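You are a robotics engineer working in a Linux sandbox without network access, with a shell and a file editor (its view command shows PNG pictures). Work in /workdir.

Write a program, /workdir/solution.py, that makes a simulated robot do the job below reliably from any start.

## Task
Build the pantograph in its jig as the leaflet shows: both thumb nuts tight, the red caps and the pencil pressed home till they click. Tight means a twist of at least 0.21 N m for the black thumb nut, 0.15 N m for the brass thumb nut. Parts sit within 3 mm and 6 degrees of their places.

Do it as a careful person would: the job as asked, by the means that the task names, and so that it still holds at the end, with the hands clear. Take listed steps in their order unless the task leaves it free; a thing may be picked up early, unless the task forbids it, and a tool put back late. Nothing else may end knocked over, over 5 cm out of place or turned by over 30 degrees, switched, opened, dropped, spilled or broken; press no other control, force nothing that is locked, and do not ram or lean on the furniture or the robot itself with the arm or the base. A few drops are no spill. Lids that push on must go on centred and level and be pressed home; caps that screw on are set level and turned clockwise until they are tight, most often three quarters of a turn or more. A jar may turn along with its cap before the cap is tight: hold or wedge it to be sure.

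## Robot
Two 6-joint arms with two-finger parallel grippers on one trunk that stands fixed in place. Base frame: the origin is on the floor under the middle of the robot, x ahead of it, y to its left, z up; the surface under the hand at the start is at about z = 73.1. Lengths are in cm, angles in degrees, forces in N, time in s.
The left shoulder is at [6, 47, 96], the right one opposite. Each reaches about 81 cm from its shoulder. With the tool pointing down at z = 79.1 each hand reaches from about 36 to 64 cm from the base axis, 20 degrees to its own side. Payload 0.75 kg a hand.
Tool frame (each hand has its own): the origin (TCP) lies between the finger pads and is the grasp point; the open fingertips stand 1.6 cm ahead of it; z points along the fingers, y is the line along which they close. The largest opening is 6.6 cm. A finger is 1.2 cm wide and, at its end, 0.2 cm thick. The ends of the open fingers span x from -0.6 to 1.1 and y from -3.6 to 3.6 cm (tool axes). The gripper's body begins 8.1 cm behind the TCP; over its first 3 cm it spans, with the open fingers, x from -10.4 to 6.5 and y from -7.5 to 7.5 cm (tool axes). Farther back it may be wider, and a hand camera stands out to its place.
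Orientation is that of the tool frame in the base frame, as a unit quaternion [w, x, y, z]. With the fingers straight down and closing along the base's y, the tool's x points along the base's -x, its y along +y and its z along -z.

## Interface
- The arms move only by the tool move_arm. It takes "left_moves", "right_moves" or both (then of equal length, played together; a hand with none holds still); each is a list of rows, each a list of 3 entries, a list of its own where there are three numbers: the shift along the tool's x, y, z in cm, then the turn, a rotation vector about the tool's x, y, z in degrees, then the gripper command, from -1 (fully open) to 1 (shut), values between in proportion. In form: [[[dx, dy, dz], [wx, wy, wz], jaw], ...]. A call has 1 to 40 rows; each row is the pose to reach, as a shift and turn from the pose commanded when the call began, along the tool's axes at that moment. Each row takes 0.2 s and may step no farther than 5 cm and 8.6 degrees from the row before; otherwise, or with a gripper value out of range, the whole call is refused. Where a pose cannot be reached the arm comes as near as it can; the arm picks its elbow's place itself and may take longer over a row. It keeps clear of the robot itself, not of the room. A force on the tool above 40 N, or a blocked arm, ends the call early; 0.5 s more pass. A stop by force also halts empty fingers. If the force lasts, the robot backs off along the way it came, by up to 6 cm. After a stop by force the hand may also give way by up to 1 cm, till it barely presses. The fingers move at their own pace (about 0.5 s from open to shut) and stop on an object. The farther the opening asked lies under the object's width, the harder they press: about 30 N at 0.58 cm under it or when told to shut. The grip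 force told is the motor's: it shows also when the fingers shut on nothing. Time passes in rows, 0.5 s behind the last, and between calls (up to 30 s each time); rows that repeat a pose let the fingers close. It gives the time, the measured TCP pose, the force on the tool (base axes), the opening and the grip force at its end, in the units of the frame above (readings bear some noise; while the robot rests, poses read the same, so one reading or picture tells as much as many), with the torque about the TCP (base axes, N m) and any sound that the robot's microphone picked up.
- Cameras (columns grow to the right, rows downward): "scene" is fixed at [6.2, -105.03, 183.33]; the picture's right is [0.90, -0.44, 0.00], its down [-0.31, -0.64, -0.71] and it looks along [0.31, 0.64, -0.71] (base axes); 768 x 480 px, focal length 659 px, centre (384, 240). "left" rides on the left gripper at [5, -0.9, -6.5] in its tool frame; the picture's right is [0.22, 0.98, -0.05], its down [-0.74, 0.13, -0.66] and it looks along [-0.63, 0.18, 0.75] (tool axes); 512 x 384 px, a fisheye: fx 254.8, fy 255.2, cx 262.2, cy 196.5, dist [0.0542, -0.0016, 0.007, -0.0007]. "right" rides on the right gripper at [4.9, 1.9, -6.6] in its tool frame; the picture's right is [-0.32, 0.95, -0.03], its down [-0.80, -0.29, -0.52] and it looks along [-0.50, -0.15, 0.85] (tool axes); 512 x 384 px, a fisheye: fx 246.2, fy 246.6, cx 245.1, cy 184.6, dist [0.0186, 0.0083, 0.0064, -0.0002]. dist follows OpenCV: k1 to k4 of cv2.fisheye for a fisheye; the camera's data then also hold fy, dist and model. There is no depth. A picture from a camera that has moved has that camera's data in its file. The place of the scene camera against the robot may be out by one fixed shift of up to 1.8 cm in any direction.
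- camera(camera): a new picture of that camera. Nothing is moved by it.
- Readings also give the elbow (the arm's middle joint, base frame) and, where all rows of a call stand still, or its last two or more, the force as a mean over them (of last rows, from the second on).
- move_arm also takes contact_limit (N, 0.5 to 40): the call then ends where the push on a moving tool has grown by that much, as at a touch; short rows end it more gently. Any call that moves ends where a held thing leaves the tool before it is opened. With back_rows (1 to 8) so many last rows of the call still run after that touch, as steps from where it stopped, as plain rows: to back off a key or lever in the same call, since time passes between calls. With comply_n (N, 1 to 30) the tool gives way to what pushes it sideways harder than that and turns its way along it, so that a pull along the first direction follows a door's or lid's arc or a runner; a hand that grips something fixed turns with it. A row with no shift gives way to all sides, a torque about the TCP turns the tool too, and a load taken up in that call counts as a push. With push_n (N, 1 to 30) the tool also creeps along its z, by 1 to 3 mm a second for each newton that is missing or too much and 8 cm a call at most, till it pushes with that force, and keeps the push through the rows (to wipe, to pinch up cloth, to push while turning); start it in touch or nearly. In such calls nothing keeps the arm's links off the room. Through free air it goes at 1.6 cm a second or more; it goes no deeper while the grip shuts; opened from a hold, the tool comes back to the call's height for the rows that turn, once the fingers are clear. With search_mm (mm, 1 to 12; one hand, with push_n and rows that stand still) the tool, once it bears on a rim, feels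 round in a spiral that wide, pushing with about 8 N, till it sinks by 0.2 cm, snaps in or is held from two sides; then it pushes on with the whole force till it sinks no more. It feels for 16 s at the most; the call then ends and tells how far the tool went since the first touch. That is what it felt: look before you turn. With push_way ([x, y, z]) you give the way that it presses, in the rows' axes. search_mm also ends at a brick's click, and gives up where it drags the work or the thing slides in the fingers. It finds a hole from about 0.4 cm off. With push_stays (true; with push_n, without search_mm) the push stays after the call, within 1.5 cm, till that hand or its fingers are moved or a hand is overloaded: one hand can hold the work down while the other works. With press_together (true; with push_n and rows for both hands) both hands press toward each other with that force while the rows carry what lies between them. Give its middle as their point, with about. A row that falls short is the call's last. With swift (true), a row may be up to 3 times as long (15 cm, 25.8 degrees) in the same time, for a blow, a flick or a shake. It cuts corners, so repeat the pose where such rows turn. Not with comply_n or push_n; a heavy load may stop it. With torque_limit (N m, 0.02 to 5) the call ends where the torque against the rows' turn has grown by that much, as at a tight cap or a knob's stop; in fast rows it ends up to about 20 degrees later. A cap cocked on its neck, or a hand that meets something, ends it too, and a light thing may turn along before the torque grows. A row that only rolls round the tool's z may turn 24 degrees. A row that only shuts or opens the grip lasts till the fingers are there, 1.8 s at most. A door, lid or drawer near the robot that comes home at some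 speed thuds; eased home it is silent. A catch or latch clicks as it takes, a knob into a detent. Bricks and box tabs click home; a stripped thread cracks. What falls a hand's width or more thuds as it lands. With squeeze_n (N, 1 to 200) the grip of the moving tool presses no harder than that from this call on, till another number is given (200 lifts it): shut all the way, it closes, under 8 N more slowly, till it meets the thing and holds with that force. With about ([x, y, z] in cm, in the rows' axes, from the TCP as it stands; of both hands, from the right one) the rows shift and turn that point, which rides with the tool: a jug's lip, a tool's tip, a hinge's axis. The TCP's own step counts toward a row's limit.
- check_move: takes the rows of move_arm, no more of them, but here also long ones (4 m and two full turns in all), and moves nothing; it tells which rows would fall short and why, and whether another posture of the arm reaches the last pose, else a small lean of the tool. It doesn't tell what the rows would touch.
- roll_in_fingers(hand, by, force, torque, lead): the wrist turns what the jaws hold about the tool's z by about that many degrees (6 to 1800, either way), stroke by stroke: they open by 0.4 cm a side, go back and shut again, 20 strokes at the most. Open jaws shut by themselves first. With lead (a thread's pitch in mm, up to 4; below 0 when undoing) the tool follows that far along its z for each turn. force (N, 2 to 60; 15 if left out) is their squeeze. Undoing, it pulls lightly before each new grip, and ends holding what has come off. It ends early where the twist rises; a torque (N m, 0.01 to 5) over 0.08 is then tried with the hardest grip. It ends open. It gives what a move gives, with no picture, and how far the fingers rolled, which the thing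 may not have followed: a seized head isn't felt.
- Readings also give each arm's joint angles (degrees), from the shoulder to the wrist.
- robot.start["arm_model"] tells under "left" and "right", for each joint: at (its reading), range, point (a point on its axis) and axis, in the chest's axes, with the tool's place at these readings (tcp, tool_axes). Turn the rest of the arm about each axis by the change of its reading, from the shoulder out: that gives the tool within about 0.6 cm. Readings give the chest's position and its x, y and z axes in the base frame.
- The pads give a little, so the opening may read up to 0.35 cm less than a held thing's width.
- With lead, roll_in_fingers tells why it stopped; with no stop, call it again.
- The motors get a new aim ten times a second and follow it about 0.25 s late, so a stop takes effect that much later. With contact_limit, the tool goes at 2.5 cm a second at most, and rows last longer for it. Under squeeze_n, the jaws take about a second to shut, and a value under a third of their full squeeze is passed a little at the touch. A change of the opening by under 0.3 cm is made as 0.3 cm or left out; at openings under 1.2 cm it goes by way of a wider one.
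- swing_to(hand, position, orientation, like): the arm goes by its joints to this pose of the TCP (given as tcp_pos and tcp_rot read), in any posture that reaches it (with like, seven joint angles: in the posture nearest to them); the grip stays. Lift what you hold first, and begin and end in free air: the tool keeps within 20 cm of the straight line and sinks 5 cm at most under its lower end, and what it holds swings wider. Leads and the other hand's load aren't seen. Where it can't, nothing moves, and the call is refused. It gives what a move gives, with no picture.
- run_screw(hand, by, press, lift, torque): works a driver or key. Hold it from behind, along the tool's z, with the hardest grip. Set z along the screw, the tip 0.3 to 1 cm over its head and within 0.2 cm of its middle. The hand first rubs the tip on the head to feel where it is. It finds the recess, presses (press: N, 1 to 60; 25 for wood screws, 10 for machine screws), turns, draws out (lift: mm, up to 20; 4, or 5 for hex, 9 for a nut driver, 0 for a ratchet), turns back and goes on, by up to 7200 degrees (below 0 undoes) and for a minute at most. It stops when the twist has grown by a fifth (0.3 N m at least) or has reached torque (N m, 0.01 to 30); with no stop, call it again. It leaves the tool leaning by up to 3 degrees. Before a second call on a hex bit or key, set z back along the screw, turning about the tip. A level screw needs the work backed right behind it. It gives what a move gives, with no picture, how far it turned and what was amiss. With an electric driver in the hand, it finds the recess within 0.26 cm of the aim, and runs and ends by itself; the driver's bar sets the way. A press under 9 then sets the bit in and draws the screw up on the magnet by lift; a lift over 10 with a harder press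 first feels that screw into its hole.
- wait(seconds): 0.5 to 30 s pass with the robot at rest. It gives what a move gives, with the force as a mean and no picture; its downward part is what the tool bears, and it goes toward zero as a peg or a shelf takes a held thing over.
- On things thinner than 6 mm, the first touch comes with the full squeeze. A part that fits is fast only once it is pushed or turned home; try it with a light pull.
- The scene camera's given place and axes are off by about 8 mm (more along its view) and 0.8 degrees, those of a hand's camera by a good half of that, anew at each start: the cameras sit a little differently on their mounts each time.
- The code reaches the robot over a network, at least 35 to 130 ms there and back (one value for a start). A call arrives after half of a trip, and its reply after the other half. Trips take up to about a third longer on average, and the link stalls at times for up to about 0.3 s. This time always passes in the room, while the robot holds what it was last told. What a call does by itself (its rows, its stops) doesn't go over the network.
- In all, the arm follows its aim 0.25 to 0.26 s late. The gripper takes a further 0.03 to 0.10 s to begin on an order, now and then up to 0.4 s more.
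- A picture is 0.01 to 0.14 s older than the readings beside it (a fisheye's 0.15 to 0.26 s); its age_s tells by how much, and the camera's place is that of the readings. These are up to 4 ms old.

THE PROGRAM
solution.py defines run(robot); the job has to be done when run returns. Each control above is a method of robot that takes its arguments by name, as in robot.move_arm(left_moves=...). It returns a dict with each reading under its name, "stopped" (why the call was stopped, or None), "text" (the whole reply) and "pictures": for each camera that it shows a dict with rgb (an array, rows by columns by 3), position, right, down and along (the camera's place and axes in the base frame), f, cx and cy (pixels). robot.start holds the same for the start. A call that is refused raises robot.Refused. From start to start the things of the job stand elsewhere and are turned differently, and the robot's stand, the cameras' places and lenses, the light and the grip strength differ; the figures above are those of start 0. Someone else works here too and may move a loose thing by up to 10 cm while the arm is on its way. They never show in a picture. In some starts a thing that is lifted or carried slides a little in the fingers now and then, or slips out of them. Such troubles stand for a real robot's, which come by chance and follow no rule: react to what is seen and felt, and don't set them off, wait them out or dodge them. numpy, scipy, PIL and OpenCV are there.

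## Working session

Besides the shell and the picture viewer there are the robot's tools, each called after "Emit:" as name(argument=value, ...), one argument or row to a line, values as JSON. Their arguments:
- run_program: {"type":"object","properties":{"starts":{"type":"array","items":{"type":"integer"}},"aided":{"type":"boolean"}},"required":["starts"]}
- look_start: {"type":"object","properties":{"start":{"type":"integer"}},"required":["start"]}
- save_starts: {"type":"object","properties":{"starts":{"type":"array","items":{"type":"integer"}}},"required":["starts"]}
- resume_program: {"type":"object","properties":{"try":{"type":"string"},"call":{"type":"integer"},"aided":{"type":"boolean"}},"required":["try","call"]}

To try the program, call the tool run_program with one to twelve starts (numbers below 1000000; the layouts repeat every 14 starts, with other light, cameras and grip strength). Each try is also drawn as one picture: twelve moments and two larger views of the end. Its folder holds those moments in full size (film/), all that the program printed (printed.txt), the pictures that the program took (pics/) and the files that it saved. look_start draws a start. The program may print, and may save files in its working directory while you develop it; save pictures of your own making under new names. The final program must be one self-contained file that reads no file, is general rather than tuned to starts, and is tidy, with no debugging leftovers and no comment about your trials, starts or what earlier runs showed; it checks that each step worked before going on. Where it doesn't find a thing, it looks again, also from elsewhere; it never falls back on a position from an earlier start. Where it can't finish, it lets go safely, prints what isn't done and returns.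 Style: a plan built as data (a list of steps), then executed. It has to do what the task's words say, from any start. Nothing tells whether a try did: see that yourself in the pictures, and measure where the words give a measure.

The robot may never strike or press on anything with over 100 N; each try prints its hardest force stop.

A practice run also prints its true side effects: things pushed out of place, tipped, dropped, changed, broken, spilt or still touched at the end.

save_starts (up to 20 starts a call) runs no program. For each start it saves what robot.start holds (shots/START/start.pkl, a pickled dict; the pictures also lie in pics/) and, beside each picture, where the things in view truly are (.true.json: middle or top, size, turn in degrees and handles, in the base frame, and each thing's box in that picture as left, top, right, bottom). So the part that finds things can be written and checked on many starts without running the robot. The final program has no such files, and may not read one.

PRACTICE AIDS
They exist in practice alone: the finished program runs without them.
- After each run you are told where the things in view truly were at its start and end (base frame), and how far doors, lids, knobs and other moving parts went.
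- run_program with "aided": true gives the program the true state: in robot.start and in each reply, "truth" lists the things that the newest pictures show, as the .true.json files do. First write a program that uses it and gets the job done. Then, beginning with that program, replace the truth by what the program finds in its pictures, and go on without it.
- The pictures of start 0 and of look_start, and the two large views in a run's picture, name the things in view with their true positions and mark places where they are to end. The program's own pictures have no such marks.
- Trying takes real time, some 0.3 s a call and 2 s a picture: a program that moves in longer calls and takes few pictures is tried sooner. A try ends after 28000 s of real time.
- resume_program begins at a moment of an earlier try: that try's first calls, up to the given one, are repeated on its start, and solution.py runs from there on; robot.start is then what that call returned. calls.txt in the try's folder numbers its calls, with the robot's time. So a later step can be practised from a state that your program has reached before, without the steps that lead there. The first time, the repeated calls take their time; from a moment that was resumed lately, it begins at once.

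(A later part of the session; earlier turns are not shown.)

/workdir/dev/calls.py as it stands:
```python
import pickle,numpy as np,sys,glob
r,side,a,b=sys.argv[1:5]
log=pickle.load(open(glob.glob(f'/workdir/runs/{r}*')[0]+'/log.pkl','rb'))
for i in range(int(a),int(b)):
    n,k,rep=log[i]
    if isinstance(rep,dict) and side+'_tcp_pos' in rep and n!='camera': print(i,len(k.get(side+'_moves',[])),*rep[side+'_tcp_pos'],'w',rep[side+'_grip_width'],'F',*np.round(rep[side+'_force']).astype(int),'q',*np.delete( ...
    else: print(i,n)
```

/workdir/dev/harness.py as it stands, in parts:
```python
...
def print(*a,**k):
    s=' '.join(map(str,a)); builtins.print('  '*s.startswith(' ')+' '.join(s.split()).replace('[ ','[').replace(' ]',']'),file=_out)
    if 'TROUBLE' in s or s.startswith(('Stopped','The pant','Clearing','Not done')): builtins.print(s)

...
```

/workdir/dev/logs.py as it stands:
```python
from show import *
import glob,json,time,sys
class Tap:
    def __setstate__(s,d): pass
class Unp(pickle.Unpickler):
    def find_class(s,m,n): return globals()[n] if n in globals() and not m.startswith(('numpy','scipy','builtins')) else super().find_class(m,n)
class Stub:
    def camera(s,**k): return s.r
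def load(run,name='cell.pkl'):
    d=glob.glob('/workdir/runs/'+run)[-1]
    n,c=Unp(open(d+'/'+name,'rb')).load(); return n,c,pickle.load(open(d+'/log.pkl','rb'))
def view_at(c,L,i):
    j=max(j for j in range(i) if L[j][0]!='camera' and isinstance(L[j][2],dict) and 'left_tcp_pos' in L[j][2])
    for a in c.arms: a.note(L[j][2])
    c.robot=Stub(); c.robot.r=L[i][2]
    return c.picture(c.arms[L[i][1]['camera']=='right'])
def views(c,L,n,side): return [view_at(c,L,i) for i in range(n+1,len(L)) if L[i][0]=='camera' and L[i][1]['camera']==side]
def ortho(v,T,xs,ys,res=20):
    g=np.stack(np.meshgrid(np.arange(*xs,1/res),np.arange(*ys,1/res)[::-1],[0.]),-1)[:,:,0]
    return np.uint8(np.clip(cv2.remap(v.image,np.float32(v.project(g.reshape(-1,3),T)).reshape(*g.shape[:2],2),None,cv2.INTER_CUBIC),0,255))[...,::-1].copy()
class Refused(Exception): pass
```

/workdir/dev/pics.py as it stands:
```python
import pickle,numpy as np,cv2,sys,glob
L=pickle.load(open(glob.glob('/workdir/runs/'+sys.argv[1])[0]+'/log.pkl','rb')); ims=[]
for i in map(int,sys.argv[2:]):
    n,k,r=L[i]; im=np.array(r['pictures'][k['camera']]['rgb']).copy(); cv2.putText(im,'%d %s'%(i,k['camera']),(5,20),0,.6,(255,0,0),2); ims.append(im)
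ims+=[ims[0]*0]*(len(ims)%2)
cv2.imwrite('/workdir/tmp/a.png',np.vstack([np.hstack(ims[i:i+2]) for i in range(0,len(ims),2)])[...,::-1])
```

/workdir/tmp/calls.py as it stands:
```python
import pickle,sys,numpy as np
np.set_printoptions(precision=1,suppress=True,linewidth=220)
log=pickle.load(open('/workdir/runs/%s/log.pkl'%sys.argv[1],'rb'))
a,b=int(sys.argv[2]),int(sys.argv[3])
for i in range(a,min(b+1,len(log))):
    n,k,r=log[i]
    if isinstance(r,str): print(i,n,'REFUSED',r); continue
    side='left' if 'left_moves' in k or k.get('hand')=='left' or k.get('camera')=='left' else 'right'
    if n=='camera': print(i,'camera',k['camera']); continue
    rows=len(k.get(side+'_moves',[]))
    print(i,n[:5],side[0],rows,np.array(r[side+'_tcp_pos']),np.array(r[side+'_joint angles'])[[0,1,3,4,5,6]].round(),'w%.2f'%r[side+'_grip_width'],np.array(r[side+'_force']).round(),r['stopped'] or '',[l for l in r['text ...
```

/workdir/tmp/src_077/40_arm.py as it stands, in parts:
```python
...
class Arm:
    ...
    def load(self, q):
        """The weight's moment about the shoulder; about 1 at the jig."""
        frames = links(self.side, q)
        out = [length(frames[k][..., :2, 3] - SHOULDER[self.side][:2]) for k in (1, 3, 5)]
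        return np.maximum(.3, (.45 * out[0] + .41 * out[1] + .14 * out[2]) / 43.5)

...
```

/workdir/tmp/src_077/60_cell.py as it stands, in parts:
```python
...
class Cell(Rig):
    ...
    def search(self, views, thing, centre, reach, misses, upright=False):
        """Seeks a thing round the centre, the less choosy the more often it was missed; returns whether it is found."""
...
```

Emit:
run_program(
  starts=[112,113,114,115,116,117,118,119,120,121],
)

```text
start 112: the program ran to its end; ended at 1982 s after 959 calls; force stops 0; side effects: none; picture: runs/077_start112/film.png
truly, at the start (base frame, cm): anchor block middle [55.3, -42.8, 75.3], turned 87.0 degrees; tracer pin middle [47.1, -54.4, 75.6], turned -104.0 degrees; pivot pin middle [37.7, -37.4, 75.6], turned 173.0 degrees; pivot pin middle [39.0, -45.3, 75.6], turned -62.0 degrees; pivot pin middle [35.4, -49.3, 75.6], turned -35.0 degrees; anchor bar middle [60.8, 34.8, 74.9], turned -32.0 degrees; pencil bar middle [59.5, 30.5, 75.7], turned 147.0 degrees; short bar middle [51.1, 27.9, 74.9], turned 152.0 degrees; short bar middle [49.9, 23.8, 74.9], turned 147.0 degrees; black thumb nut middle [53.8, -49.4, 74.6], turned 120.0 degrees; brass thumb nut middle [47.5, -46.0, 74.6], turned 23.0 degrees; pivot cap middle [45.5, -39.5, 74.5], turned -75.0 degrees; pivot cap middle [43.8, -47.6, 74.5], turned -125.0 degrees; pivot cap middle [41.0, -54.3, 74.5], turned -140.0 degrees; green pencil middle [53.9, -56.1, 78.8], turned 166.0 degrees; parts board middle [46.6, -47.7, 75.8], turned -104.0 degrees
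truly, at the end (base frame, cm): anchor block middle [44.4, 7.2, 75.6], turned 93.0 degrees; tracer pin middle [45.4, -11.5, 75.9], turned -91.0 degrees; pivot pin middle [56.9, -20.1, 76.0], turned 4.0 degrees; anchor bar middle [55.9, -1.6, 75.9], turned -37.0 degrees; pencil bar middle [56.8, -20.1, 77.3], turned -137.0 degrees; short bar middle [50.7, -6.5, 76.5], turned 42.0 degrees; short bar middle [51.1, -15.8, 75.9], turned -37.0 degrees; black thumb nut middle [44.4, 7.2, 77.0], turned 155.0 degrees; brass thumb nut middle [45.4, -11.5, 77.7], turned -143.0 degrees; pivot cap middle [67.5, -10.3, 77.6], turned 107.0 degrees; pivot cap middle [56.0, -1.6, 77.6], turned 86.0 degrees; pivot cap middle [56.9, -20.1, 77.6], turned -77.0 degrees; green pencil middle [46.3, -30.0, 78.7], turned -171.0 degrees; parts board middle [46.6, -47.7, 75.8], turned -104.0 degrees
   TROUBLE ['pencil'] the pencil does not sit as it should
The pantograph is built.

start 113: the program ran to its end; ended at 2151 s after 1067 calls; force stops 0; side effects: none; picture: runs/077_start113/film.png
truly, at the start (base frame, cm): anchor block middle [46.1, -28.7, 74.2], turned 151.0 degrees; tracer pin middle [48.4, -41.8, 74.5], turned 29.0 degrees; pivot pin middle [34.2, -36.0, 74.6], turned 84.0 degrees; pivot pin middle [35.1, -41.1, 74.6], turned 103.0 degrees; pivot pin middle [37.5, -46.1, 74.6], turned -9.0 degrees; anchor bar middle [64.6, 43.0, 73.7], turned 163.0 degrees; pencil bar middle [63.4, 38.4, 74.5], turned 163.0 degrees; short bar middle [55.2, 36.4, 73.7], turned -10.0 degrees; short bar middle [53.9, 31.3, 73.7], turned 159.0 degrees; black thumb nut middle [50.0, -35.9, 73.5], turned -115.0 degrees; brass thumb nut middle [45.3, -38.4, 73.5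], turned -116.0 degrees; pivot cap middle [35.2, -32.9, 73.4], turned 64.0 degrees; pivot cap middle [40.7, -40.7, 73.4], turned 116.0 degrees; pivot cap middle [44.3, -45.0, 73.4], turned -172.0 degrees; green pencil middle [54.3, -38.2, 77.6], turned -149.0 degrees; parts board middle [43.3, -37.4, 74.7], turned -59.0 degrees
truly, at the end (base frame, cm): anchor block middle [46.4, 16.6, 74.5], turned -92.0 degrees; anchor bar middle [57.2, 7.0, 74.8], turned -42.0 degrees; pencil bar middle [56.4, -11.4, 76.2], turned -142.0 degrees; short bar middle [51.5, 2.6, 75.4], turned -142.0 degrees; short bar middle [51.2, -6.7, 74.8], turned 138.0 degrees; black thumb nut middle [46.4, 16.6, 75.9], turned -157.0 degrees; brass thumb nut middle [45.8, -1.9, 76.5], turned -118.0 degrees; pivot cap middle [67.8, -2.6, 76.5], turned -174.0 degrees; pivot cap middle [57.1, 7.0, 76.5], turned 46.0 degrees; pivot cap middle [56.5, -11.5, 76.5], turned -124.0 degrees; green pencil middle [45.1, -20.3, 77.6], turned -111.0 degrees; parts board middle [43.2, -37.5, 74.7], turned -59.0 degrees
The pantograph is built.

start 114: the program ran to its end; ended at 2775 s after 1387 calls; force stops 0; side effects: none; picture: runs/077_start114/film.png
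truly, at the start (base frame, cm): anchor block middle [72.4, -33.1, 74.6], turned -126.0 degrees; tracer pin middle [64.0, -43.3, 74.8], turned 71.0 degrees; pivot pin middle [58.9, -31.7, 74.9], turned 148.0 degrees; pivot pin middle [56.5, -32.9, 74.9], turned 11.0 degrees; pivot pin middle [54.4, -37.7, 74.9], turned -144.0 degrees; anchor bar middle [37.9, 40.2, 74.3], turned 179.0 degrees; pencil bar middle [39.0, 33.6, 75.0], turned -171.0 degrees; short bar middle [34.3, 28.6, 74.3], turned 15.0 degrees; short bar middle [36.4, 24.0, 74.3], turned -161.0 degrees; black thumb nut middle [69.0, -41.1, 73.9], turned -176.0 degrees; brass thumb nut middle [66.1, -38.1, 73.9], turned -10.0 degrees; pivot cap middle [62.3, -32.7, 73.8], turned -97.0 degrees; pivot cap middle [58.9, -35.9, 73.8], turned -167.0 degrees; pivot cap middle [57.3, -41.3, 73.8], turned -101.0 degrees; green pencil middle [70.0, -45.6, 77.7], turned 159.0 degrees; parts board middle [40.9, 33.7, 73.3], turned -72.0 degrees
truly, at the end (base frame, cm): anchor block middle [46.4, 17.2, 74.9], turned -87.0 degrees; tracer pin middle [47.2, 0.1, 75.1], turned 92.0 degrees; anchor bar middle [57.0, 9.2, 75.1], turned -37.0 degrees; pencil bar middle [57.7, -7.9, 76.4], turned -137.0 degrees; short bar middle [52.1, 4.6, 75.7], turned -137.0 degrees; short bar middle [52.5, -3.9, 75.1], turned -38.0 degrees; black thumb nut middle [46.4, 17.2, 76.1], turned 41.0 degrees; brass thumb nut middle [47.2, 0.1, 76.7], turned -20.0 degrees; pivot cap middle [67.5, 1.1, 76.7], turned 52.0 degrees; pivot cap middle [57.0, 9.1, 76.7], turned -97.0 degrees; pivot cap middle [57.8, -7.9, 76.7], turned -64.0 degrees; green pencil middle [47.9, -16.9, 77.7], turned -50.0 degrees; parts board middle [40.9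, 33.7, 73.3], turned -72.0 degrees
   TROUBLE ['apex'] the red cap slipped from the fingers
   TROUBLE ['apex'] the red cap is not where it was
   TROUBLE ['apex'] the red cap slipped from the fingers
The pantograph is built.

start 115: the program ran to its end; ended at 1663 s after 763 calls; force stops 0; side effects: none; picture: runs/077_start115/film.png
truly, at the start (base frame, cm): anchor block middle [53.5, -21.3, 74.4], turned 110.0 degrees; tracer pin middle [61.3, -33.5, 74.7], turned 145.0 degrees; pivot pin middle [43.3, -35.2, 74.7], turned 137.0 degrees; pivot pin middle [51.7, -37.6, 74.7], turned -95.0 degrees; pivot pin middle [55.9, -39.9, 74.7], turned -127.0 degrees; anchor bar middle [61.6, 46.6, 74.1], turned 6.0 degrees; pencil bar middle [62.1, 40.4, 74.8], turned 180.0 degrees; short bar middle [56.0, 36.5, 74.1], turned 4.0 degrees; short bar middle [57.2, 31.2, 74.1], turned -176.0 degrees; black thumb nut middle [59.7, -25.9, 73.7], turned 78.0 degrees; brass thumb nut middle [57.8, -31.6, 73.7], turned -150.0 degrees; pivot cap middle [49.8, -32.0, 73.6], turned -59.0 degrees; pivot cap middle [52.5, -33.9, 73.6], turned -84.0 degrees; pivot cap middle [56.6, -37.3, 73.6], turned -84.0 degrees; green pencil middle [65.1, -28.3, 77.6], turned -125.0 degrees; parts board middle [55.3, -31.7, 74.8], turned -35.0 degrees
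truly, at the end (base frame, cm): anchor block middle [44.5, 21.1, 74.7], turned 94.0 degrees; tracer pin middle [46.1, 3.9, 75.0], turned -178.0 degrees; anchor bar middle [55.5, 13.5, 74.9], turned -35.0 degrees; pencil bar middle [57.1, -3.8, 76.2], turned -134.0 degrees; short bar middle [50.8, 8.8, 75.5], turned -134.0 degrees; short bar middle [51.6, 0.2, 74.9], turned 145.0 degrees; black thumb nut middle [44.5, 21.1, 76.0], turned 30.0 degrees; brass thumb nut middle [46.1, 3.9, 76.5], turned 72.0 degrees; pivot cap middle [66.5, 5.8, 76.5], turned 94.0 degrees; pivot cap middle [55.5, 13.5, 76.5], turned -20.0 degrees; pivot cap middle [57.1, -3.7, 76.5], turned -55.0 degrees; green pencil middle [47.8, -13.3, 77.5], turned -109.0 degrees; parts board middle [55.3, -31.6, 74.8], turned -36.0 degrees
The pantograph is built.

start 116: the program ran to its end; ended at 1659 s after 783 calls; force stops 0; side effects: none; picture: runs/077_start116/film.png
truly, at the start (base frame, cm): anchor block middle [70.5, -39.8, 75.1], turned -89.0 degrees; tracer pin middle [60.6, -51.8, 75.4], turned 77.0 degrees; pivot pin middle [52.8, -38.1, 75.4], turned -18.0 degrees; pivot pin middle [51.5, -41.0, 75.4], turned -149.0 degrees; pivot pin middle [51.2, -45.8, 75.4], turned 131.0 degrees; anchor bar middle [52.6, 37.8, 74.8], turned 2.0 degrees; pencil bar middle [53.8, 33.3, 75.5], turned 178.0 degrees; short bar middle [47.8, 26.1, 74.8], turned 175.0 degrees; short bar middle [47.9, 21.5, 74.8], turned 6.0 degrees; black thumb nut middle [65.5, -49.3, 74.4], turned 107.0 degrees; brass thumb nut middle [60.8, -43.9, 74.4], turned -83.0 degrees; pivot cap middle [58.2, -37.6, 74.4], turned 49.0 degrees; pivot cap middle [54.8, -44.0, 74.4], turned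 138.0 degrees; pivot cap middle [54.9, -50.9, 74.4], turned 40.0 degrees; green pencil middle [66.9, -53.8, 78.4], turned 163.0 degrees; parts board middle [60.4, -45.4, 75.6], turned -107.0 degrees
truly, at the end (base frame, cm): anchor block middle [44.5, 8.9, 75.4], turned -85.0 degrees; anchor bar middle [56.0, 1.2, 75.7], turned -34.0 degrees; pencil bar middle [57.8, -16.2, 77.0], turned -134.0 degrees; short bar middle [51.1, -3.7, 76.3], turned 46.0 degrees; short bar middle [52.1, -12.6, 75.7], turned 146.0 degrees; black thumb nut middle [44.5, 8.9, 76.8], turned 129.0 degrees; brass thumb nut middle [46.4, -8.7, 77.4], turned 14.0 degrees; pivot cap middle [67.4, -6.4, 77.3], turned 2.0 degrees; pivot cap middle [55.9, 1.3, 77.3], turned -180.0 degrees; pivot cap middle [57.8, -16.3, 77.3], turned 61.0 degrees; green pencil middle [48.2, -26.1, 78.4], turned -155.0 degrees; parts board middle [60.5, -45.5, 75.6], turned -107.0 degrees; parts board middle [54.1, 30.2, 73.8], turned -82.0 degrees
The pantograph is built.

start 117: the program ran to its end; ended at 2269 s after 1106 calls; force stops 0; side effects: none; picture: runs/077_start117/film.png
truly, at the start (base frame, cm): anchor block middle [63.3, -32.1, 74.6], turned 23.0 degrees; tracer pin middle [57.6, -41.7, 74.9], turned 0.0 degrees; pivot pin middle [46.9, -28.0, 74.9], turned -27.0 degrees; pivot pin middle [48.9, -34.7, 74.9], turned 133.0 degrees; pivot pin middle [48.4, -40.5, 74.9], turned -147.0 degrees; anchor bar middle [46.7, 41.0, 74.2], turned 21.0 degrees; pencil bar middle [46.4, 36.6, 74.9], turned -160.0 degrees; short bar middle [42.2, 28.9, 74.2], turned -160.0 degrees; short bar middle [43.3, 23.6, 74.2], turned -149.0 degrees; black thumb nut middle [63.5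, -38.7, 73.9], turned -85.0 degrees; brass thumb nut middle [56.6, -38.3, 73.9], turned 110.0 degrees; pivot cap middle [51.4, -27.9, 73.8], turned 17.0 degrees; pivot cap middle [52.8, -33.6, 73.8], turned -42.0 degrees; pivot cap middle [52.8, -42.0, 73.8], turned 163.0 degrees; green pencil middle [64.2, -42.1, 77.8], turned 177.0 degrees; parts board middle [56.0, -35.6, 75.0], turned -93.0 degrees
truly, at the end (base frame, cm): anchor block middle [45.3, 16.4, 74.9], turned 92.0 degrees; tracer pin middle [46.1, -1.1, 75.2], turned 2.0 degrees; anchor bar middle [56.1, 8.1, 75.1], turned -38.0 degrees; pencil bar middle [56.9, -9.5, 76.5], turned -138.0 degrees; short bar middle [51.1, 3.5, 75.7], turned 42.0 degrees; short bar middle [51.5, -5.3, 75.1], turned -37.0 degrees; black thumb nut middle [45.3, 16.4, 76.2], turned -30.0 degrees; brass thumb nut middle [46.1, -1.1, 76.8], turned 173.0 degrees; pivot cap middle [67.0, -0.3, 76.8], turned -42.0 degrees; pivot cap middle [56.1, 8.1, 76.8], turned 77.0 degrees; pivot cap middle [56.9, -9.5, 76.8], turned -169.0 degrees; green pencil middle [46.8, -18.7, 77.8], turned -173.0 degrees; parts board middle [49.0, 33.6, 73.2], turned -77.0 degrees; parts board middle [56.1, -35.6, 75.0], turned -93.0 degrees
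The pantograph is built.

start 118: the program ran to its end; ended at 1984 s after 858 calls; force stops 0; side effects: none; picture: runs/077_start118/film.png
truly, at the start (base frame, cm): anchor block middle [61.2, -28.2, 74.5], turned 138.0 degrees; tracer pin middle [60.4, -40.0, 74.8], turned -66.0 degrees; pivot pin middle [43.7, -32.0, 74.8], turned 98.0 degrees; pivot pin middle [46.3, -38.6, 74.8], turned -134.0 degrees; pivot pin middle [49.0, -41.3, 74.8], turned 143.0 degrees; anchor bar middle [52.8, 40.9, 74.0], turned 165.0 degrees; pencil bar middle [51.9, 35.6, 74.8], turned 166.0 degrees; short bar middle [44.6, 32.2, 74.0], turned 179.0 degrees; short bar middle [43.1, 27.1, 74.0], turned 176.0 degrees; black thumb nut middle [65.5, -33.5, 73.8], turned 69.0 degrees; brass thumb nut middle [58.6, -33.6, 73.8], turned -96.0 degrees; pivot cap middle [49.0, -29.7, 73.7], turned 141.0 degrees; pivot cap middle [50.2, -36.4, 73.7], turned -127.0 degrees; pivot cap middle [55.1, -43.4, 73.7], turned 97.0 degrees; green pencil middle [66.7, -37.5, 77.9], turned -159.0 degrees; parts board middle [56.1, -34.9, 75.0], turned -69.0 degrees
truly, at the end (base frame, cm): anchor block middle [46.1, 14.7, 74.8], turned -92.0 degrees; anchor bar middle [56.7, 5.1, 75.1], turned -42.0 degrees; pencil bar middle [56.0, -13.2, 76.5], turned -142.0 degrees; short bar middle [51.0, 0.7, 75.7], turned 38.0 degrees; short bar middle [50.7, -8.4, 75.1], turned -42.0 degrees; black thumb nut middle [46.1, 14.7, 76.2], turned -114.0 degrees; brass thumb nut middle [45.4, -3.6, 76.8], turned -16.0 degrees; pivot cap middle [67.2, -4.4, 76.8], turned 54.0 degrees; pivot cap middle [56.6, 5.1, 76.8], turned 179.0 degrees; pivot cap middle [56.0, -13.1, 76.8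], turned 116.0 degrees; green pencil middle [44.8, -21.9, 77.8], turned -117.0 degrees; parts board middle [51.9, 33.1, 73.0], turned -102.0 degrees; parts board middle [56.0, -34.8, 75.0], turned -68.0 degrees
   TROUBLE ['apex'] the red cap does not sit as it should
The pantograph is built.

start 119: the program ran to its end; ended at 1844 s after 827 calls; force stops 0; side effects: none; picture: runs/077_start119/film.png
truly, at the start (base frame, cm): anchor block middle [65.0, -32.8, 75.0], turned -22.0 degrees; tracer pin middle [62.5, -47.2, 75.2], turned -77.0 degrees; pivot pin middle [47.6, -38.6, 75.3], turned 178.0 degrees; pivot pin middle [51.6, -46.3, 75.3], turned 76.0 degrees; pivot pin middle [53.3, -50.6, 75.3], turned -142.0 degrees; anchor bar middle [40.1, 34.7, 74.4], turned 177.0 degrees; pencil bar middle [40.2, 30.9, 75.2], turned 177.0 degrees; short bar middle [32.4, 25.5, 74.4], turned 0.0 degrees; short bar middle [32.9, 20.6, 74.4], turned -8.0 degrees; black thumb nut middle [68.0, -41.7, 74.2], turned 131.0 degrees; brass thumb nut middle [60.2, -40.9, 74.2], turned -113.0 degrees; pivot cap middle [53.1, -37.3, 74.2], turned 94.0 degrees; pivot cap middle [53.2, -41.9, 74.2], turned 13.0 degrees; pivot cap middle [56.1, -48.9, 74.2], turned 153.0 degrees; green pencil middle [69.1, -45.7, 78.3], turned -167.0 degrees; parts board middle [40.4, 27.7, 73.5], turned -94.0 degrees
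truly, at the end (base frame, cm): anchor block middle [43.2, 9.7, 75.3], turned 92.0 degrees; tracer pin middle [44.2, -8.2, 75.6], turned 0.0 degrees; anchor bar middle [54.3, 1.3, 75.5], turned -37.0 degrees; pencil bar middle [55.3, -16.6, 76.9], turned -137.0 degrees; short bar middle [49.3, -3.4, 76.1], turned -137.0 degrees; short bar middle [49.7, -12.5, 75.5], turned 143.0 degrees; black thumb nut middle [43.2, 9.7, 76.6], turned 115.0 degrees; brass thumb nut middle [44.2, -8.2, 77.2], turned 51.0 degrees; pivot cap middle [65.4, -7.1, 77.2], turned -142.0 degrees; pivot cap middle [54.4, 1.3, 77.2], turned 123.0 degrees; pivot cap middle [55.3, -16.6, 77.2], turned -174.0 degrees; green pencil middle [45.1, -26.1, 78.2], turned -126.0 degrees; parts board middle [40.4, 27.7, 73.5], turned -94.0 degrees; parts board middle [59.1, -41.6, 75.4], turned -77.0 degrees
The pantograph is built.

start 120: the program ran to its end; ended at 940 s after 526 calls; force stops 0; side effects: none; picture: runs/077_start120/film.png
truly, at the start (base frame, cm): anchor block middle [67.6, -36.5, 74.8], turned -82.0 degrees; tracer pin middle [60.6, -45.4, 75.0], turned -106.0 degrees; pivot pin middle [53.0, -33.8, 75.1], turned -115.0 degrees; pivot pin middle [50.9, -39.1, 75.1], turned 3.0 degrees; pivot pin middle [52.5, -41.8, 75.1], turned -105.0 degrees; anchor bar middle [51.4, 40.8, 74.4], turned -175.0 degrees; pencil bar middle [52.5, 36.1, 75.1], turned -171.0 degrees; short bar middle [46.5, 29.6, 74.4], turned -3.0 degrees; short bar middle [47.5, 24.7, 74.4], turned -174.0 degrees; black thumb nut middle [67.0, -43.2, 74.1], turned -151.0 degrees; brass thumb nut middle [60.5, -39.8, 74.1], turned -21.0 degrees; pivot cap middle [58.0, -34.5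, 74.0], turned 38.0 degrees; pivot cap middle [57.0, -37.3, 74.0], turned 61.0 degrees; pivot cap middle [55.9, -45.6, 74.0], turned 136.0 degrees; green pencil middle [66.6, -47.1, 77.9], turned 164.0 degrees; parts board middle [60.3, -39.3, 75.2], turned -106.0 degrees
truly, at the end (base frame, cm): anchor block middle [46.5, 13.8, 75.1], turned -91.0 degrees; tracer pin middle [46.1, -2.9, 75.3], turned -91.0 degrees; pivot pin middle [66.7, -2.7, 75.4], turned -4.0 degrees; pivot pin middle [56.3, 5.2, 75.4], turned 118.0 degrees; pivot pin middle [55.8, -11.5, 75.4], turned -79.0 degrees; anchor bar middle [56.3, 5.2, 75.6], turned -41.0 degrees; pencil bar middle [52.5, 36.1, 75.1], turned -171.0 degrees; short bar middle [46.5, 29.6, 74.4], turned -3.0 degrees; short bar middle [47.5, 24.7, 74.4], turned -174.0 degrees; black thumb nut middle [66.9, -43.3, 74.1], turned -151.0 degrees; brass thumb nut middle [60.5, -39.8, 74.1], turned -21.0 degrees; pivot cap middle [58.0, -34.5, 74.0], turned 38.0 degrees; pivot cap middle [56.9, -37.3, 74.0], turned 60.0 degrees; pivot cap middle [55.8, -45.6, 74.0], turned 135.0 degrees; green pencil middle [66.5, -47.1, 77.9], turned 164.0 degrees; parts board middle [53.4, 33.8, 73.4], turned -81.0 degrees
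   TROUBLE ['anchor', 'apex'] the anchor bar does not sit as it should
   TROUBLE ['anchor', 'apex'] the anchor bar does not sit as it should
   TROUBLE ['anchor', 'apex'] the anchor bar does not sit as it should
   TROUBLE ['anchor', 'apex'] the anchor bar does not sit as it should
   TROUBLE ['anchor', 'apex'] the anchor bar does not sit as it should
   TROUBLE ['anchor', 'apex'] the anchor bar does not sit as it should
   TROUBLE ['anchor', 'apex'] the anchor bar cannot reach its place as it is held
   TROUBLE ['anchor', 'apex'] the anchor bar does not sit as it should
Stopped: the anchor bar does not sit as it should
Not done: anchor bar at anchor-apex, short bar at tracer-right, short bar at tracer-left, pencil bar at apex-pencil, red cap at apex, red cap at left, red cap at right, brass thumb nut at tracer, black thumb nut at anchor, pencil at pencil

start 121: the program ran to its end; ended at 1719 s after 750 calls; force stops 0; side effects: none; picture: runs/077_start121/film.png
truly, at the start (base frame, cm): anchor block middle [46.3, -32.0, 74.1], turned 160.0 degrees; tracer pin middle [36.3, -39.4, 74.4], turned -125.0 degrees; pivot pin middle [35.4, -23.0, 74.4], turned 37.0 degrees; pivot pin middle [31.0, -30.4, 74.4], turned -125.0 degrees; pivot pin middle [27.6, -33.5, 74.4], turned -100.0 degrees; anchor bar middle [49.7, 36.3, 74.0], turned 164.0 degrees; pencil bar middle [49.8, 30.6, 74.6], turned 163.0 degrees; short bar middle [41.2, 28.6, 74.0], turned -10.0 degrees; short bar middle [41.2, 23.9, 74.0], turned 161.0 degrees; black thumb nut middle [42.4, -38.1, 73.5], turned -73.0 degrees; brass thumb nut middle [40.2, -32.9, 73.5], turned -109.0 degrees; pivot cap middle [38.5, -26.0, 73.4], turned 167.0 degrees; pivot cap middle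 [34.3, -31.9, 73.4], turned -137.0 degrees; pivot cap middle [30.9, -36.6, 73.4], turned -78.0 degrees; green pencil middle [41.2, -42.9, 77.1], turned 145.0 degrees; parts board middle [38.0, -33.8, 74.5], turned -125.0 degrees
truly, at the end (base frame, cm): anchor block middle [44.2, 8.6, 74.4], turned -84.0 degrees; anchor bar middle [54.4, 1.5, 74.6], turned -35.0 degrees; pencil bar middle [55.8, -14.5, 75.9], turned -135.0 degrees; short bar middle [50.0, -2.9, 75.2], turned -135.0 degrees; short bar middle [50.7, -11.0, 74.6], turned -35.0 degrees; black thumb nut middle [44.2, 8.6, 75.6], turned -11.0 degrees; brass thumb nut middle [45.6, -7.4, 76.2], turned -22.0 degrees; pivot cap middle [64.7, -5.6, 76.1], turned -87.0 degrees; pivot cap middle [54.4, 1.5, 76.1], turned 63.0 degrees; pivot cap middle [55.9, -14.5, 76.1], turned -62.0 degrees; green pencil middle [47.1, -23.3, 77.1], turned 180.0 degrees; parts board middle [38.0, -33.9, 74.5], turned -125.0 degrees; parts board middle [48.9, 29.4, 73.0], turned -103.0 degrees
   TROUBLE ['pencil'] the pencil does not sit as it should
The pantograph is built.
```

```bash
cd /workdir; cp -r src tmp/src_077; awk '/pivot pin \[.apex/{p=1} /pivot pin \[.left/{p=0} /anchor bar \[/{p=1} p' runs/077_start120/trace.txt | head -75 | cut -c1-130
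```

```text
140 pivot pin ['apex']
  picked right w 0.43/0.56 m 0.76 lean 45 [0.09 -0.52 1.9] [0.13 -0.58 1.83]
  grip [-0.03 -0.05 -0.03 -0.73 -0.02 -0.17] m 0.57 [36.2 68. 42.1 1.4 20.5 -1.3] -10
  settled [0.11 -0.05 0.57] [0. 3.9 0.1] [-7. -1. -1.]
  landed [0.06 -0.02 -0.44] [-0.1 1.4 0.1] [10. 0. -3.]
  swept [-0.05 -0.01 -0.26] [-0.1 2.8 -0.1] [9. -1. -3.]
  sunk [0.05 0.04 -0.58] [0.1 1. 0.1] [12. -0. -1.]
  seated True 0.69 104 [-0.01 0.02 0.08 -0.09 0.35 0.13]
203 anchor bar ['anchor', 'apex']
  picked left w 1.72/1.83 m 0.90 lean 9 [-2.73 0. -0.18] [-2.7 -0. -0.22]
  grip [0.06 -0. -0.1 -0.31 0.02 -0.1] m 0.83 [-39.6 62.9 36. -0.2 72.8 1.8] 0
  settled [-0.13 0.03 0.21] [0. 1.4 -0.2] [13. 0. -0.]
  pecked [-0.4 0.02 -0.89] [-0. 1.5 0.1] [-4. -1. -2.]
  pecked [0.09 0. -0.64] [0. 0.3 -0.2] [17. 1. -3.]
  lower [-0.17 0.07 0.08] [0.2 0.2 -0.1] [17. -1. -3.]
  seated True 0.77 302 [-0.23 -0.2 0.63 -0.45 -0.85 -1.02]
  TROUBLE ['anchor', 'apex'] the anchor bar does not sit as it should
  seated True 0.78 315 [-0.21 -0.12 0.46 -1.12 -1.15 -1.3]
  picked left w 1.72/1.83 m 0.87 lean 14 [-2.62 -0.02 -0.1] [-2.66 -0. -0.21]
  grip [0.02 -0. -0.03 -0.31 -0.01 -0.56] m 0.82 [-39.7 59.5 43.6 -0.3 66.1 1.2] 0
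  settled [-0.16 -0.03 0.28] [0.1 2.6 -0.2] [-8. 1. -2.]
  pecked [-0.25 -0.09 0.02] [-0.2 2.7 0.1] [15. 0. -0.]
  pecked [-0.01 -0.05 0.06] [0. 1.7 0.1] [8. -0. 1.]
  settled [-0.04 -0.02 0.45] [0. 2. 0.1] [6. -1. -1.]
  pecked [-0.12 -0.08 -0.01] [-0.2 1.8 0.1] [12. 0. 0.]
  pecked [-0.02 -0.03 -0.2] [-0.1 1.3 0.1] [9. -0. 3.]
  settled [-0.06 -0.06 0.16] [0. 1.7 0.1] [-6. 1. -3.]
  pecked [-0.01 0.01 -0.03] [0.1 1.4 0.1] [12. 1. -1.]
  pecked [-0.15 -0.06 -0.75] [-0. 1.2 0.1] [14. -0. -2.]
  lower [0.07 -0.04 0.9] [0. 0.3 0.1] [11. 0. -0.]
  lower [0.03 -0.04 0.38] [-0.2 -0.1 0.1] [12. 0. -1.]
  lower [0.02 -0.02 0.21] [-0. -0.4 0.1] [4. -0. 1.]
  seated True 0.85 277 [0.02 -0.03 0.42 -0.37 -1.14 0.37]
  TROUBLE ['anchor', 'apex'] the anchor bar does not sit as it should
  seated True 0.84 366 [0.06 -0.06 0.36 -0.52 -1.22 0.29]
  picked left w 1.76/1.83 m 0.89 lean 25 [0.2 0. -0.06] [0.22 0. -0.18]
  grip [0.03 -0.03 -0.06 -0.36 0.1 0.2] m 0.76 [-39.7 58.9 46.4 -0.7 55.2 1.6] 0
  settled [-0.02 0.02 0.43] [0. 3.1 -0.1] [9. -0. 0.]
  pecked [-0.14 -0.06 -0.41] [-0.2 2.7 -0.1] [12. -0. -1.]
  pecked [-0.15 -0.05 -0.79] [-0.1 2.4 -0.2] [13. -0. -0.]
  lower [-0.06 -0.06 0.3] [-0. 1. -0.1] [13. -0. 2.]
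  lower [0.11 0.01 0.28] [-0.2 -0.3 -0.1] [12. -1. 4.]
  lower [0.11 0.02 0.28] [-0.2 -1.1 -0.] [13. 0. 5.]
  lower [0.12 0.02 0.27] [-0.1 -1.8 0.] [9. 1. 6.]
  seated True 0.83 280 [0.08 -0.06 0.45 -0.61 -1.08 0.24]
  TROUBLE ['anchor', 'apex'] the anchor bar does not sit as it should
  seated True 0.79 387 [0.07 -0.12 0.41 -0.89 -1.13 0.06]
  picked left w 1.72/1.83 m 0.89 lean 14 [-2.54 0.01 -0.23] [-2.66 -0. -0.21]
  grip [-0.01 -0.01 -0.04 -0.17 0.07 0.24] m 0.83 [-39.6 59.5 44.2 -0.3 65.7 1.8] 0
  settled [-0.16 -0.05 0.3] [0.2 3.2 -0.2] [13. -1. -1.]
  pecked [-0.11 -0.08 -0.05] [-0.1 2.8 0.1] [14. 1. 2.]
  pecked [-0.25 -0.06 -0.75] [0. 2.6 -0.2] [12. -0. -1.]
  lower [-0. 0.02 0.55] [-0. 1.2 0.4] [12. 0. -0.]
  lower [0.12 0.03 0.16] [-0.2 0.2 0.4] [15. 0. 3.]
  seated True 0.84 291 [0.11 -0.04 0.39 -0.6 -0.91 0.66]
  TROUBLE ['anchor', 'apex'] the anchor bar does not sit as it should
  seated True 0.81 345 [0.1 -0.08 0.35 -0.96 -0.74 0.51]
  picked left w 1.72/1.83 m 0.88 lean 15 [-2.7 0. -0.21] [-2.66 0. -0.21]
  grip [0.04 0. -0.06 -0.17 -0.2 -0.13] m 0.82 [-39.6 58.6 44.8 -0.2 65.2 1.6] 0
  settled [-0.14 -0.07 0.49] [-0. 1.8 0.] [-9. -0. -2.]
  pecked [-0.17 -0.07 -0.1] [-0. 1.5 0.1] [13. -1. 2.]
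  pecked [0.05 -0.05 -0.16] [-0. 0.7 0.1] [15. 0. 4.]
  settled [-0.31 0.04 0.12] [0. 1.9 -0.1] [-6. 1. -2.]
  pecked [-0.16 0.09 -0.17] [-0.1 1.3 0.2] [8. -0. -1.]
  pecked [-0.08 0.06 -0.35] [-0. 0.9 0.] [10. -0. -0.]
  lower [-0.01 -0.05 0.95] [0.1 0.1 -0.] [12. 0. -1.]
  lower [0.09 -0.03 0.62] [-0.2 -0.5 0.] [9. -0. 1.]
  lower [0.12 0.05 0.22] [-0.1 -1.1 0.2] [14. -0. 3.]
  seated True 0.82 277 [0.09 -0.02 0.37 -0.47 -1. 0.6]
  TROUBLE ['anchor', 'apex'] the anchor bar does not sit as it should
  seated True 0.81 376 [0.11 -0.06 0.35 -0.79 -0.69 0.31]
  picked left w 1.76/1.83 m 0.88 lean 20 [0.26 0. -0.12] [0.18 0. -0.19]
  grip [0.01 -0.02 -0.08 0.23 -0.09 -0.1] m 0.75 [-39.7 63.2 37.6 -0.3 62.7 1.2] 0
  settled [-0.06 -0.05 0.2] [0.1 2.3 -0.1] [13. 0. -1.]
  pecked [-0.26 -0.11 -0.68] [-0.1 2.3 -0.1] [17. -1. -2.]
```

```bash
cd /workdir && python3 tmp/calls.py 077_start120 210 232; cd dev; python3 sn.py 077_start120 "anchor bar" | cut -c1-700
```

```text
210 move_ l 1 [54.1 41.  75.4] [   6.   48.   75.    2.   65. -172.] w3.12 [-6.  1. -2.]  
211 move_ l 2 [54.1 41.  75.5] [   6.   48.   75.    2.   66. -172.] w1.72 [-6.  0. -1.]  
212 move_ l 4 [54.  41.1 76.5] [   6.   48.   73.    2.   70. -172.] w1.72 [-4.  0. -4.]  
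213 move_ l 33 [53.9  6.8 80.2] [40. 63. 36.  0. 71. -4.] w1.72 [ 2. -2.  2.]  
214 move_ r 14 [52.6 -7.3 92.1] [ 31.  50.  42.  30.  78. -33.] w4.03 [2. 1. 3.]  
215 camera left
216 camera right
217 move_ l 5 [54.1  6.7 79.2] [40. 63. 37.  1. 69. -4.] w1.72 [ 8. -7.  0.]  
218 move_ l 1 [54.   6.8 78.8] [40. 63. 38.  1. 68. -4.] w1.72 [10. -8. -0.]  
219 move_ l 4 [53.8  6.9 77.7] [40. 63. 40.  1. 66. -4.] w1.72 [-4.  1. -2.]  
220 move_ l 5 [54.1  6.6 77.9] [40. 63. 40.  1. 65. -4.] w1.72 [ 14. -10.  -3.]  
221 move_ l 5 [54.   6.8 76.6] [40. 63. 42.  0. 63. -4.] w1.72 [ 12. -12.  -3.]  
222 move_ l 2 [53.9  6.9 76.4] [40. 64. 42.  0. 62. -4.] w3.02 [ 12. -11.  -2.]  
223 move_ l 7 [53.9  6.8 79.3] [40. 63. 37.  0. 69. -4.] w3.02 [-9.  7. -1.]  
224 camera left
225 camera right
226 move_ l 21 [49.4 10.4 88. ] [ 39.  32.  82.   6.  42. -23.] w4.00 [ 2. -2.  3.]  
227 camera left
228 move_ l 18 [59.1 17.  88.2] [  21.   55.   40.   27.   79. -120.] w4.00 [ 4. -1.  4.]  
229 camera left
230 move_ l 14 [54.6 16.2 85.8] [ 20.  45.  69.  45.  62. -64.] w4.00 [2. 0. 3.]  
231 camera left
232 move_ l 11 [53.7  6.8 79.2] [40. 57. 50.  1. 58. -6.] w3.11 [ 4. -2.  2.]  
23 n205 grasp  0.90 | 24 n216 in_hand  0.84 | 25 n216 in_hand  0.85 | 26 n225 inspect  0.77 | 27 n231 inspect  0.78 | 28 n233 grasp  0.87 | 29 n245 in_hand  0.84 | 30 n245 in_hand  0.83 | 31 n264 inspect  0.85 | 32 n270 inspect  0.84 | 33 n272 grasp  0.89 | 34 n281 in_hand  0.78 | 35 n281 in_hand  0.78 | 36 n293 inspect  0.83 | 37 n299 inspect  0.79 | 38 n301 grasp  0.89 | 39 n310 in_hand  0.84 | 40 n310 in_hand  0.85 | 41 n319 inspect  0.84 | 42 n325 inspect  0.81 | 43 n327 grasp  0.88 | 44 n335 in_hand  0.83 | 45 n335 in_hand  0.83 | 46 n360 inspect  0.82 | 47 n366 inspect  0.81 | 48 n368 grasp  0.88 | 49 n377 in_hand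  0.77 | 50 n377 in_hand  0.77 | 51 n399 inspect  0.84 | 52 n405 inspect 
```

```bash
cd /workdir/dev; python3 pics.py 077_start120 216 225 245 264
```

```text
(no output)
```

View /workdir/tmp/a.png

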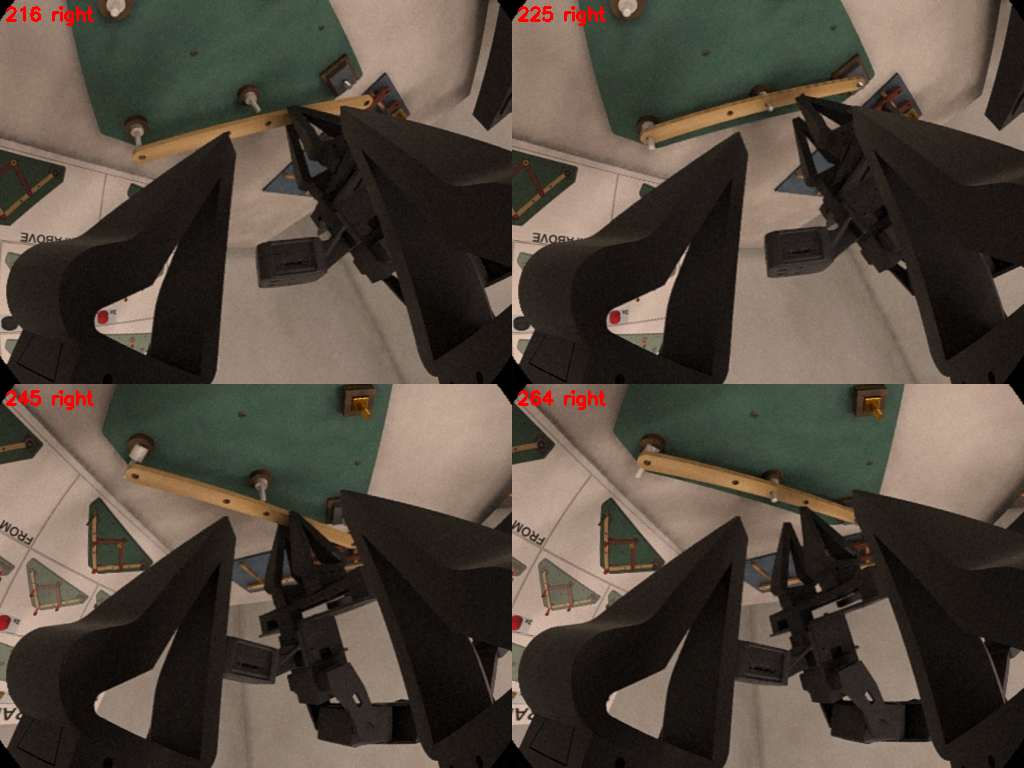

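```bash
cd /workdir; ls runs/077_start116 | grep -v cell_; head -c 1500 runs/077_start116/printed.txt; ls runs/077_start116/film | head -30; ls shots | head -30; ls shots/4 shots/4/pics; python3 -c "
import json,glob
d=json.load(open(glob.glob('/workdir/shots/4/pics/*scene*.true.json')[0]))
d=d if isinstance(d,list) else list(d.values())[0] if len(d)==1 else d
print(str(d)[:900]); print([t['name'] for t in d] if isinstance(d,list) else d.keys())"
```

```text
calls.txt
film
film.png
log.pkl
pics
printed.txt
snaps.pkl
solution.py
trace.txt
The pantograph is built.
00_0s.png
01_47s.png
02_117s.png
03_172s.png
04_270s.png
05_384s.png
06_593s.png
07_820s.png
08_1018s.png
09_1206s.png
10_1492s.png
11_1659s.png
0
1
10
11
12
13
14
15
16
17
18
19
2
20
21
22
23
24
25
26
27
28
29
3
30
31
32
33
4
5
shots/4:
pics
start.pkl

shots/4/pics:
000_left.json
000_left.png
000_left.true.json
000_right.json
000_right.png
000_right.true.json
000_scene.json
000_scene.png
000_scene.true.json
{'time_s': 0.0, 'things': [{'name': 'anchor block', 'centre': [70.5, -39.8, 75.1], 'size': [4.5, 3.3, 3.0], 'yaw': -89.0, 'tilt': 0, 'foot_top_z': [73.6, 76.6], 'box': [510, 341, 543, 372]}, {'name': 'tracer pin', 'centre': [60.6, -51.8, 75.4], 'size': [1.4, 1.4, 3.4], 'yaw': 77.0, 'tilt': 0, 'foot_top_z': [73.7, 77.1], 'box': [496, 420, 509, 437]}, {'name': 'pivot pin', 'centre': [52.8, -38.1, 75.4], 'size': [1.4, 1.4, 3.6], 'yaw': -18.0, 'tilt': 0, 'foot_top_z': [73.6, 77.2], 'box': [411, 358, 420, 378]}, {'name': 'pivot pin', 'centre': [51.5, -41.0, 75.4], 'size': [1.4, 1.4, 3.6], 'yaw': -149.0, 'tilt': 0, 'foot_top_z': [73.6, 77.2], 'box': [409, 374, 419, 395]}, {'name': 'pivot pin', 'centre': [51.2, -45.8, 75.4], 'size': [1.4, 1.4, 3.6], 'yaw': 131.0, 'tilt': 0, 'foot_top_z': [73.6, 77.2], 'box': [417,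 400, 428, 421]}, {'name': 'anchor bar', 'centre': [52.6, 37.8, 74.8], 'size': [29
dict_keys(['time_s', 'things'])
```

```bash
cd /workdir && cat > tmp/t72.py <<'EOF'
import glob,re,sys,numpy as np
np.set_printoptions(precision=2,suppress=True,linewidth=200)
for f in sorted(glob.glob('/workdir/runs/0*_start*/trace.txt')):
    if f[14:17] not in sys.argv[1:]: continue
    s=open(f).read()
    if 'is built' not in s: continue
    a,b=s.split(' end\n'); v=lambda l:np.array(re.search(r'\[([^\]]*)\]',l).group(1).split(),float)
    pen=v([l for l in a.split('\n') if 'seated' in l][-1]); bars=[v(l) for l in b.split('\n') if 'seated' in l]
    p=bars[-1]; u=np.array([np.cos(np.radians(-138)),np.sin(np.radians(-138))]); n=np.array([-u[1],u[0]]); end=p[:2]+n*13.6*p[5]/57
    print(f[14:-10].replace('_start',':'),'pencil',pen[:5],'bar end',end,'bars',np.array([np.hypot(*x[:2]) for x in bars]),'z',np.array([x[2] for x in bars]))
EOF
python3 tmp/t72.py 076 077
```

```text
076:101 pencil [-0.    0.04 -0.01  0.1  -0.  ] bar end [-0.06  0.  ] bars [0.04 0.04 0.08 0.05] z [0.06 0.04 0.05 0.08]
076:102 pencil [-0.03 -0.02  0.05  0.02 -0.32] bar end [-0.08 -0.05] bars [0.05 0.05 0.06 0.12] z [ 0.07 -0.01  0.07  0.06]
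076:105 pencil [ 0.07  0.06 -0.11 -0.13  0.6 ] bar end [0.03 0.01] bars [0.03 0.05 0.02 0.03] z [ 0.06 -0.02  0.08  0.08]
076:106 pencil [-0.   -0.02  0.01  0.2  -0.14] bar end [-0.07 -0.07] bars [0.01 0.08 0.05 0.1 ] z [0.07 0.05 0.04 0.06]
076:107 pencil [-0.08  0.17  0.03 -0.33 -0.17] bar end [-0.12  0.19] bars [0.02 0.07 0.11 0.11] z [0.07 0.01 0.06 0.08]
076:108 pencil [ 0.05 -0.08  0.07 -0.12 -0.27] bar end [ 0.03 -0.11] bars [0.06 0.02 0.07 0.09] z [0.07 0.05 0.07 0.07]
076:111 pencil [0.03 0.06 0.05 0.24 0.07] bar end [ 0.02 -0.  ] bars [0.04 0.07 0.03 0.02] z [0.07 0.01 0.09 0.06]
076:98 pencil [-0.04  0.05  0.04  0.25 -0.24] bar end [-0.07 -0.03] bars [0.01 0.07 0.04 0.08] z [ 0.04 -0.    0.06  0.08]
077:112 pencil [ 0.04  0.05  0.03 -0.15 -0.48] bar end [-0.06  0.04] bars [0.07 0.06 0.03 0.07] z [0.09 0.   0.09 0.08]
077:113 pencil [-0.02  0.13  0.11  0.46 -0.34] bar end [-0.09  0.09] bars [0.04 0.06 0.07 0.11] z [0.06 0.04 0.   0.07]
077:114 pencil [-0.07  0.06  0.04  0.16 -0.2 ] bar end [-0.13  0.01] bars [0.05 0.04 0.04 0.09] z [0.04 0.03 0.06 0.09]
077:115 pencil [ 0.02 -0.09  0.16  0.3  -0.37] bar end [ 0.01 -0.14] bars [0.01 0.01 0.02 0.1 ] z [0.07 0.05 0.01 0.05]
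077:116 pencil [-0.01  0.22  0.07 -0.37 -0.35] bar end [-0.08  0.19] bars [0.01 0.04 0.03 0.09] z [0.07 0.04 0.07 0.08]
077:117 pencil [ 0.    0.05  0.04  0.25 -0.18] bar end [-0.06 -0.02] bars [0.07 0.09 0.1  0.06] z [ 0.07 -0.03  0.05  0.06]
077:118 pencil [ 0.13  0.05  0.11  0.24 -0.43] bar end [0.07 0.02] bars [0.01 0.04 0.05 0.07] z [0.05 0.04 0.02 0.07]
077:119 pencil [-0.02 -0.01  0.14  0.06 -0.28] bar end [-0.05 -0.04] bars [0.08 0.08 0.08 0.07] z [0.06 0.   0.06 0.11]
077:121 pencil [ 0.07  0.01  0.02 -0.18 -0.06] bar end [ 0.04 -0.02] bars [0.01 0.03 0.05 0.03] z [ 0.06 -0.    0.07  0.09]
```

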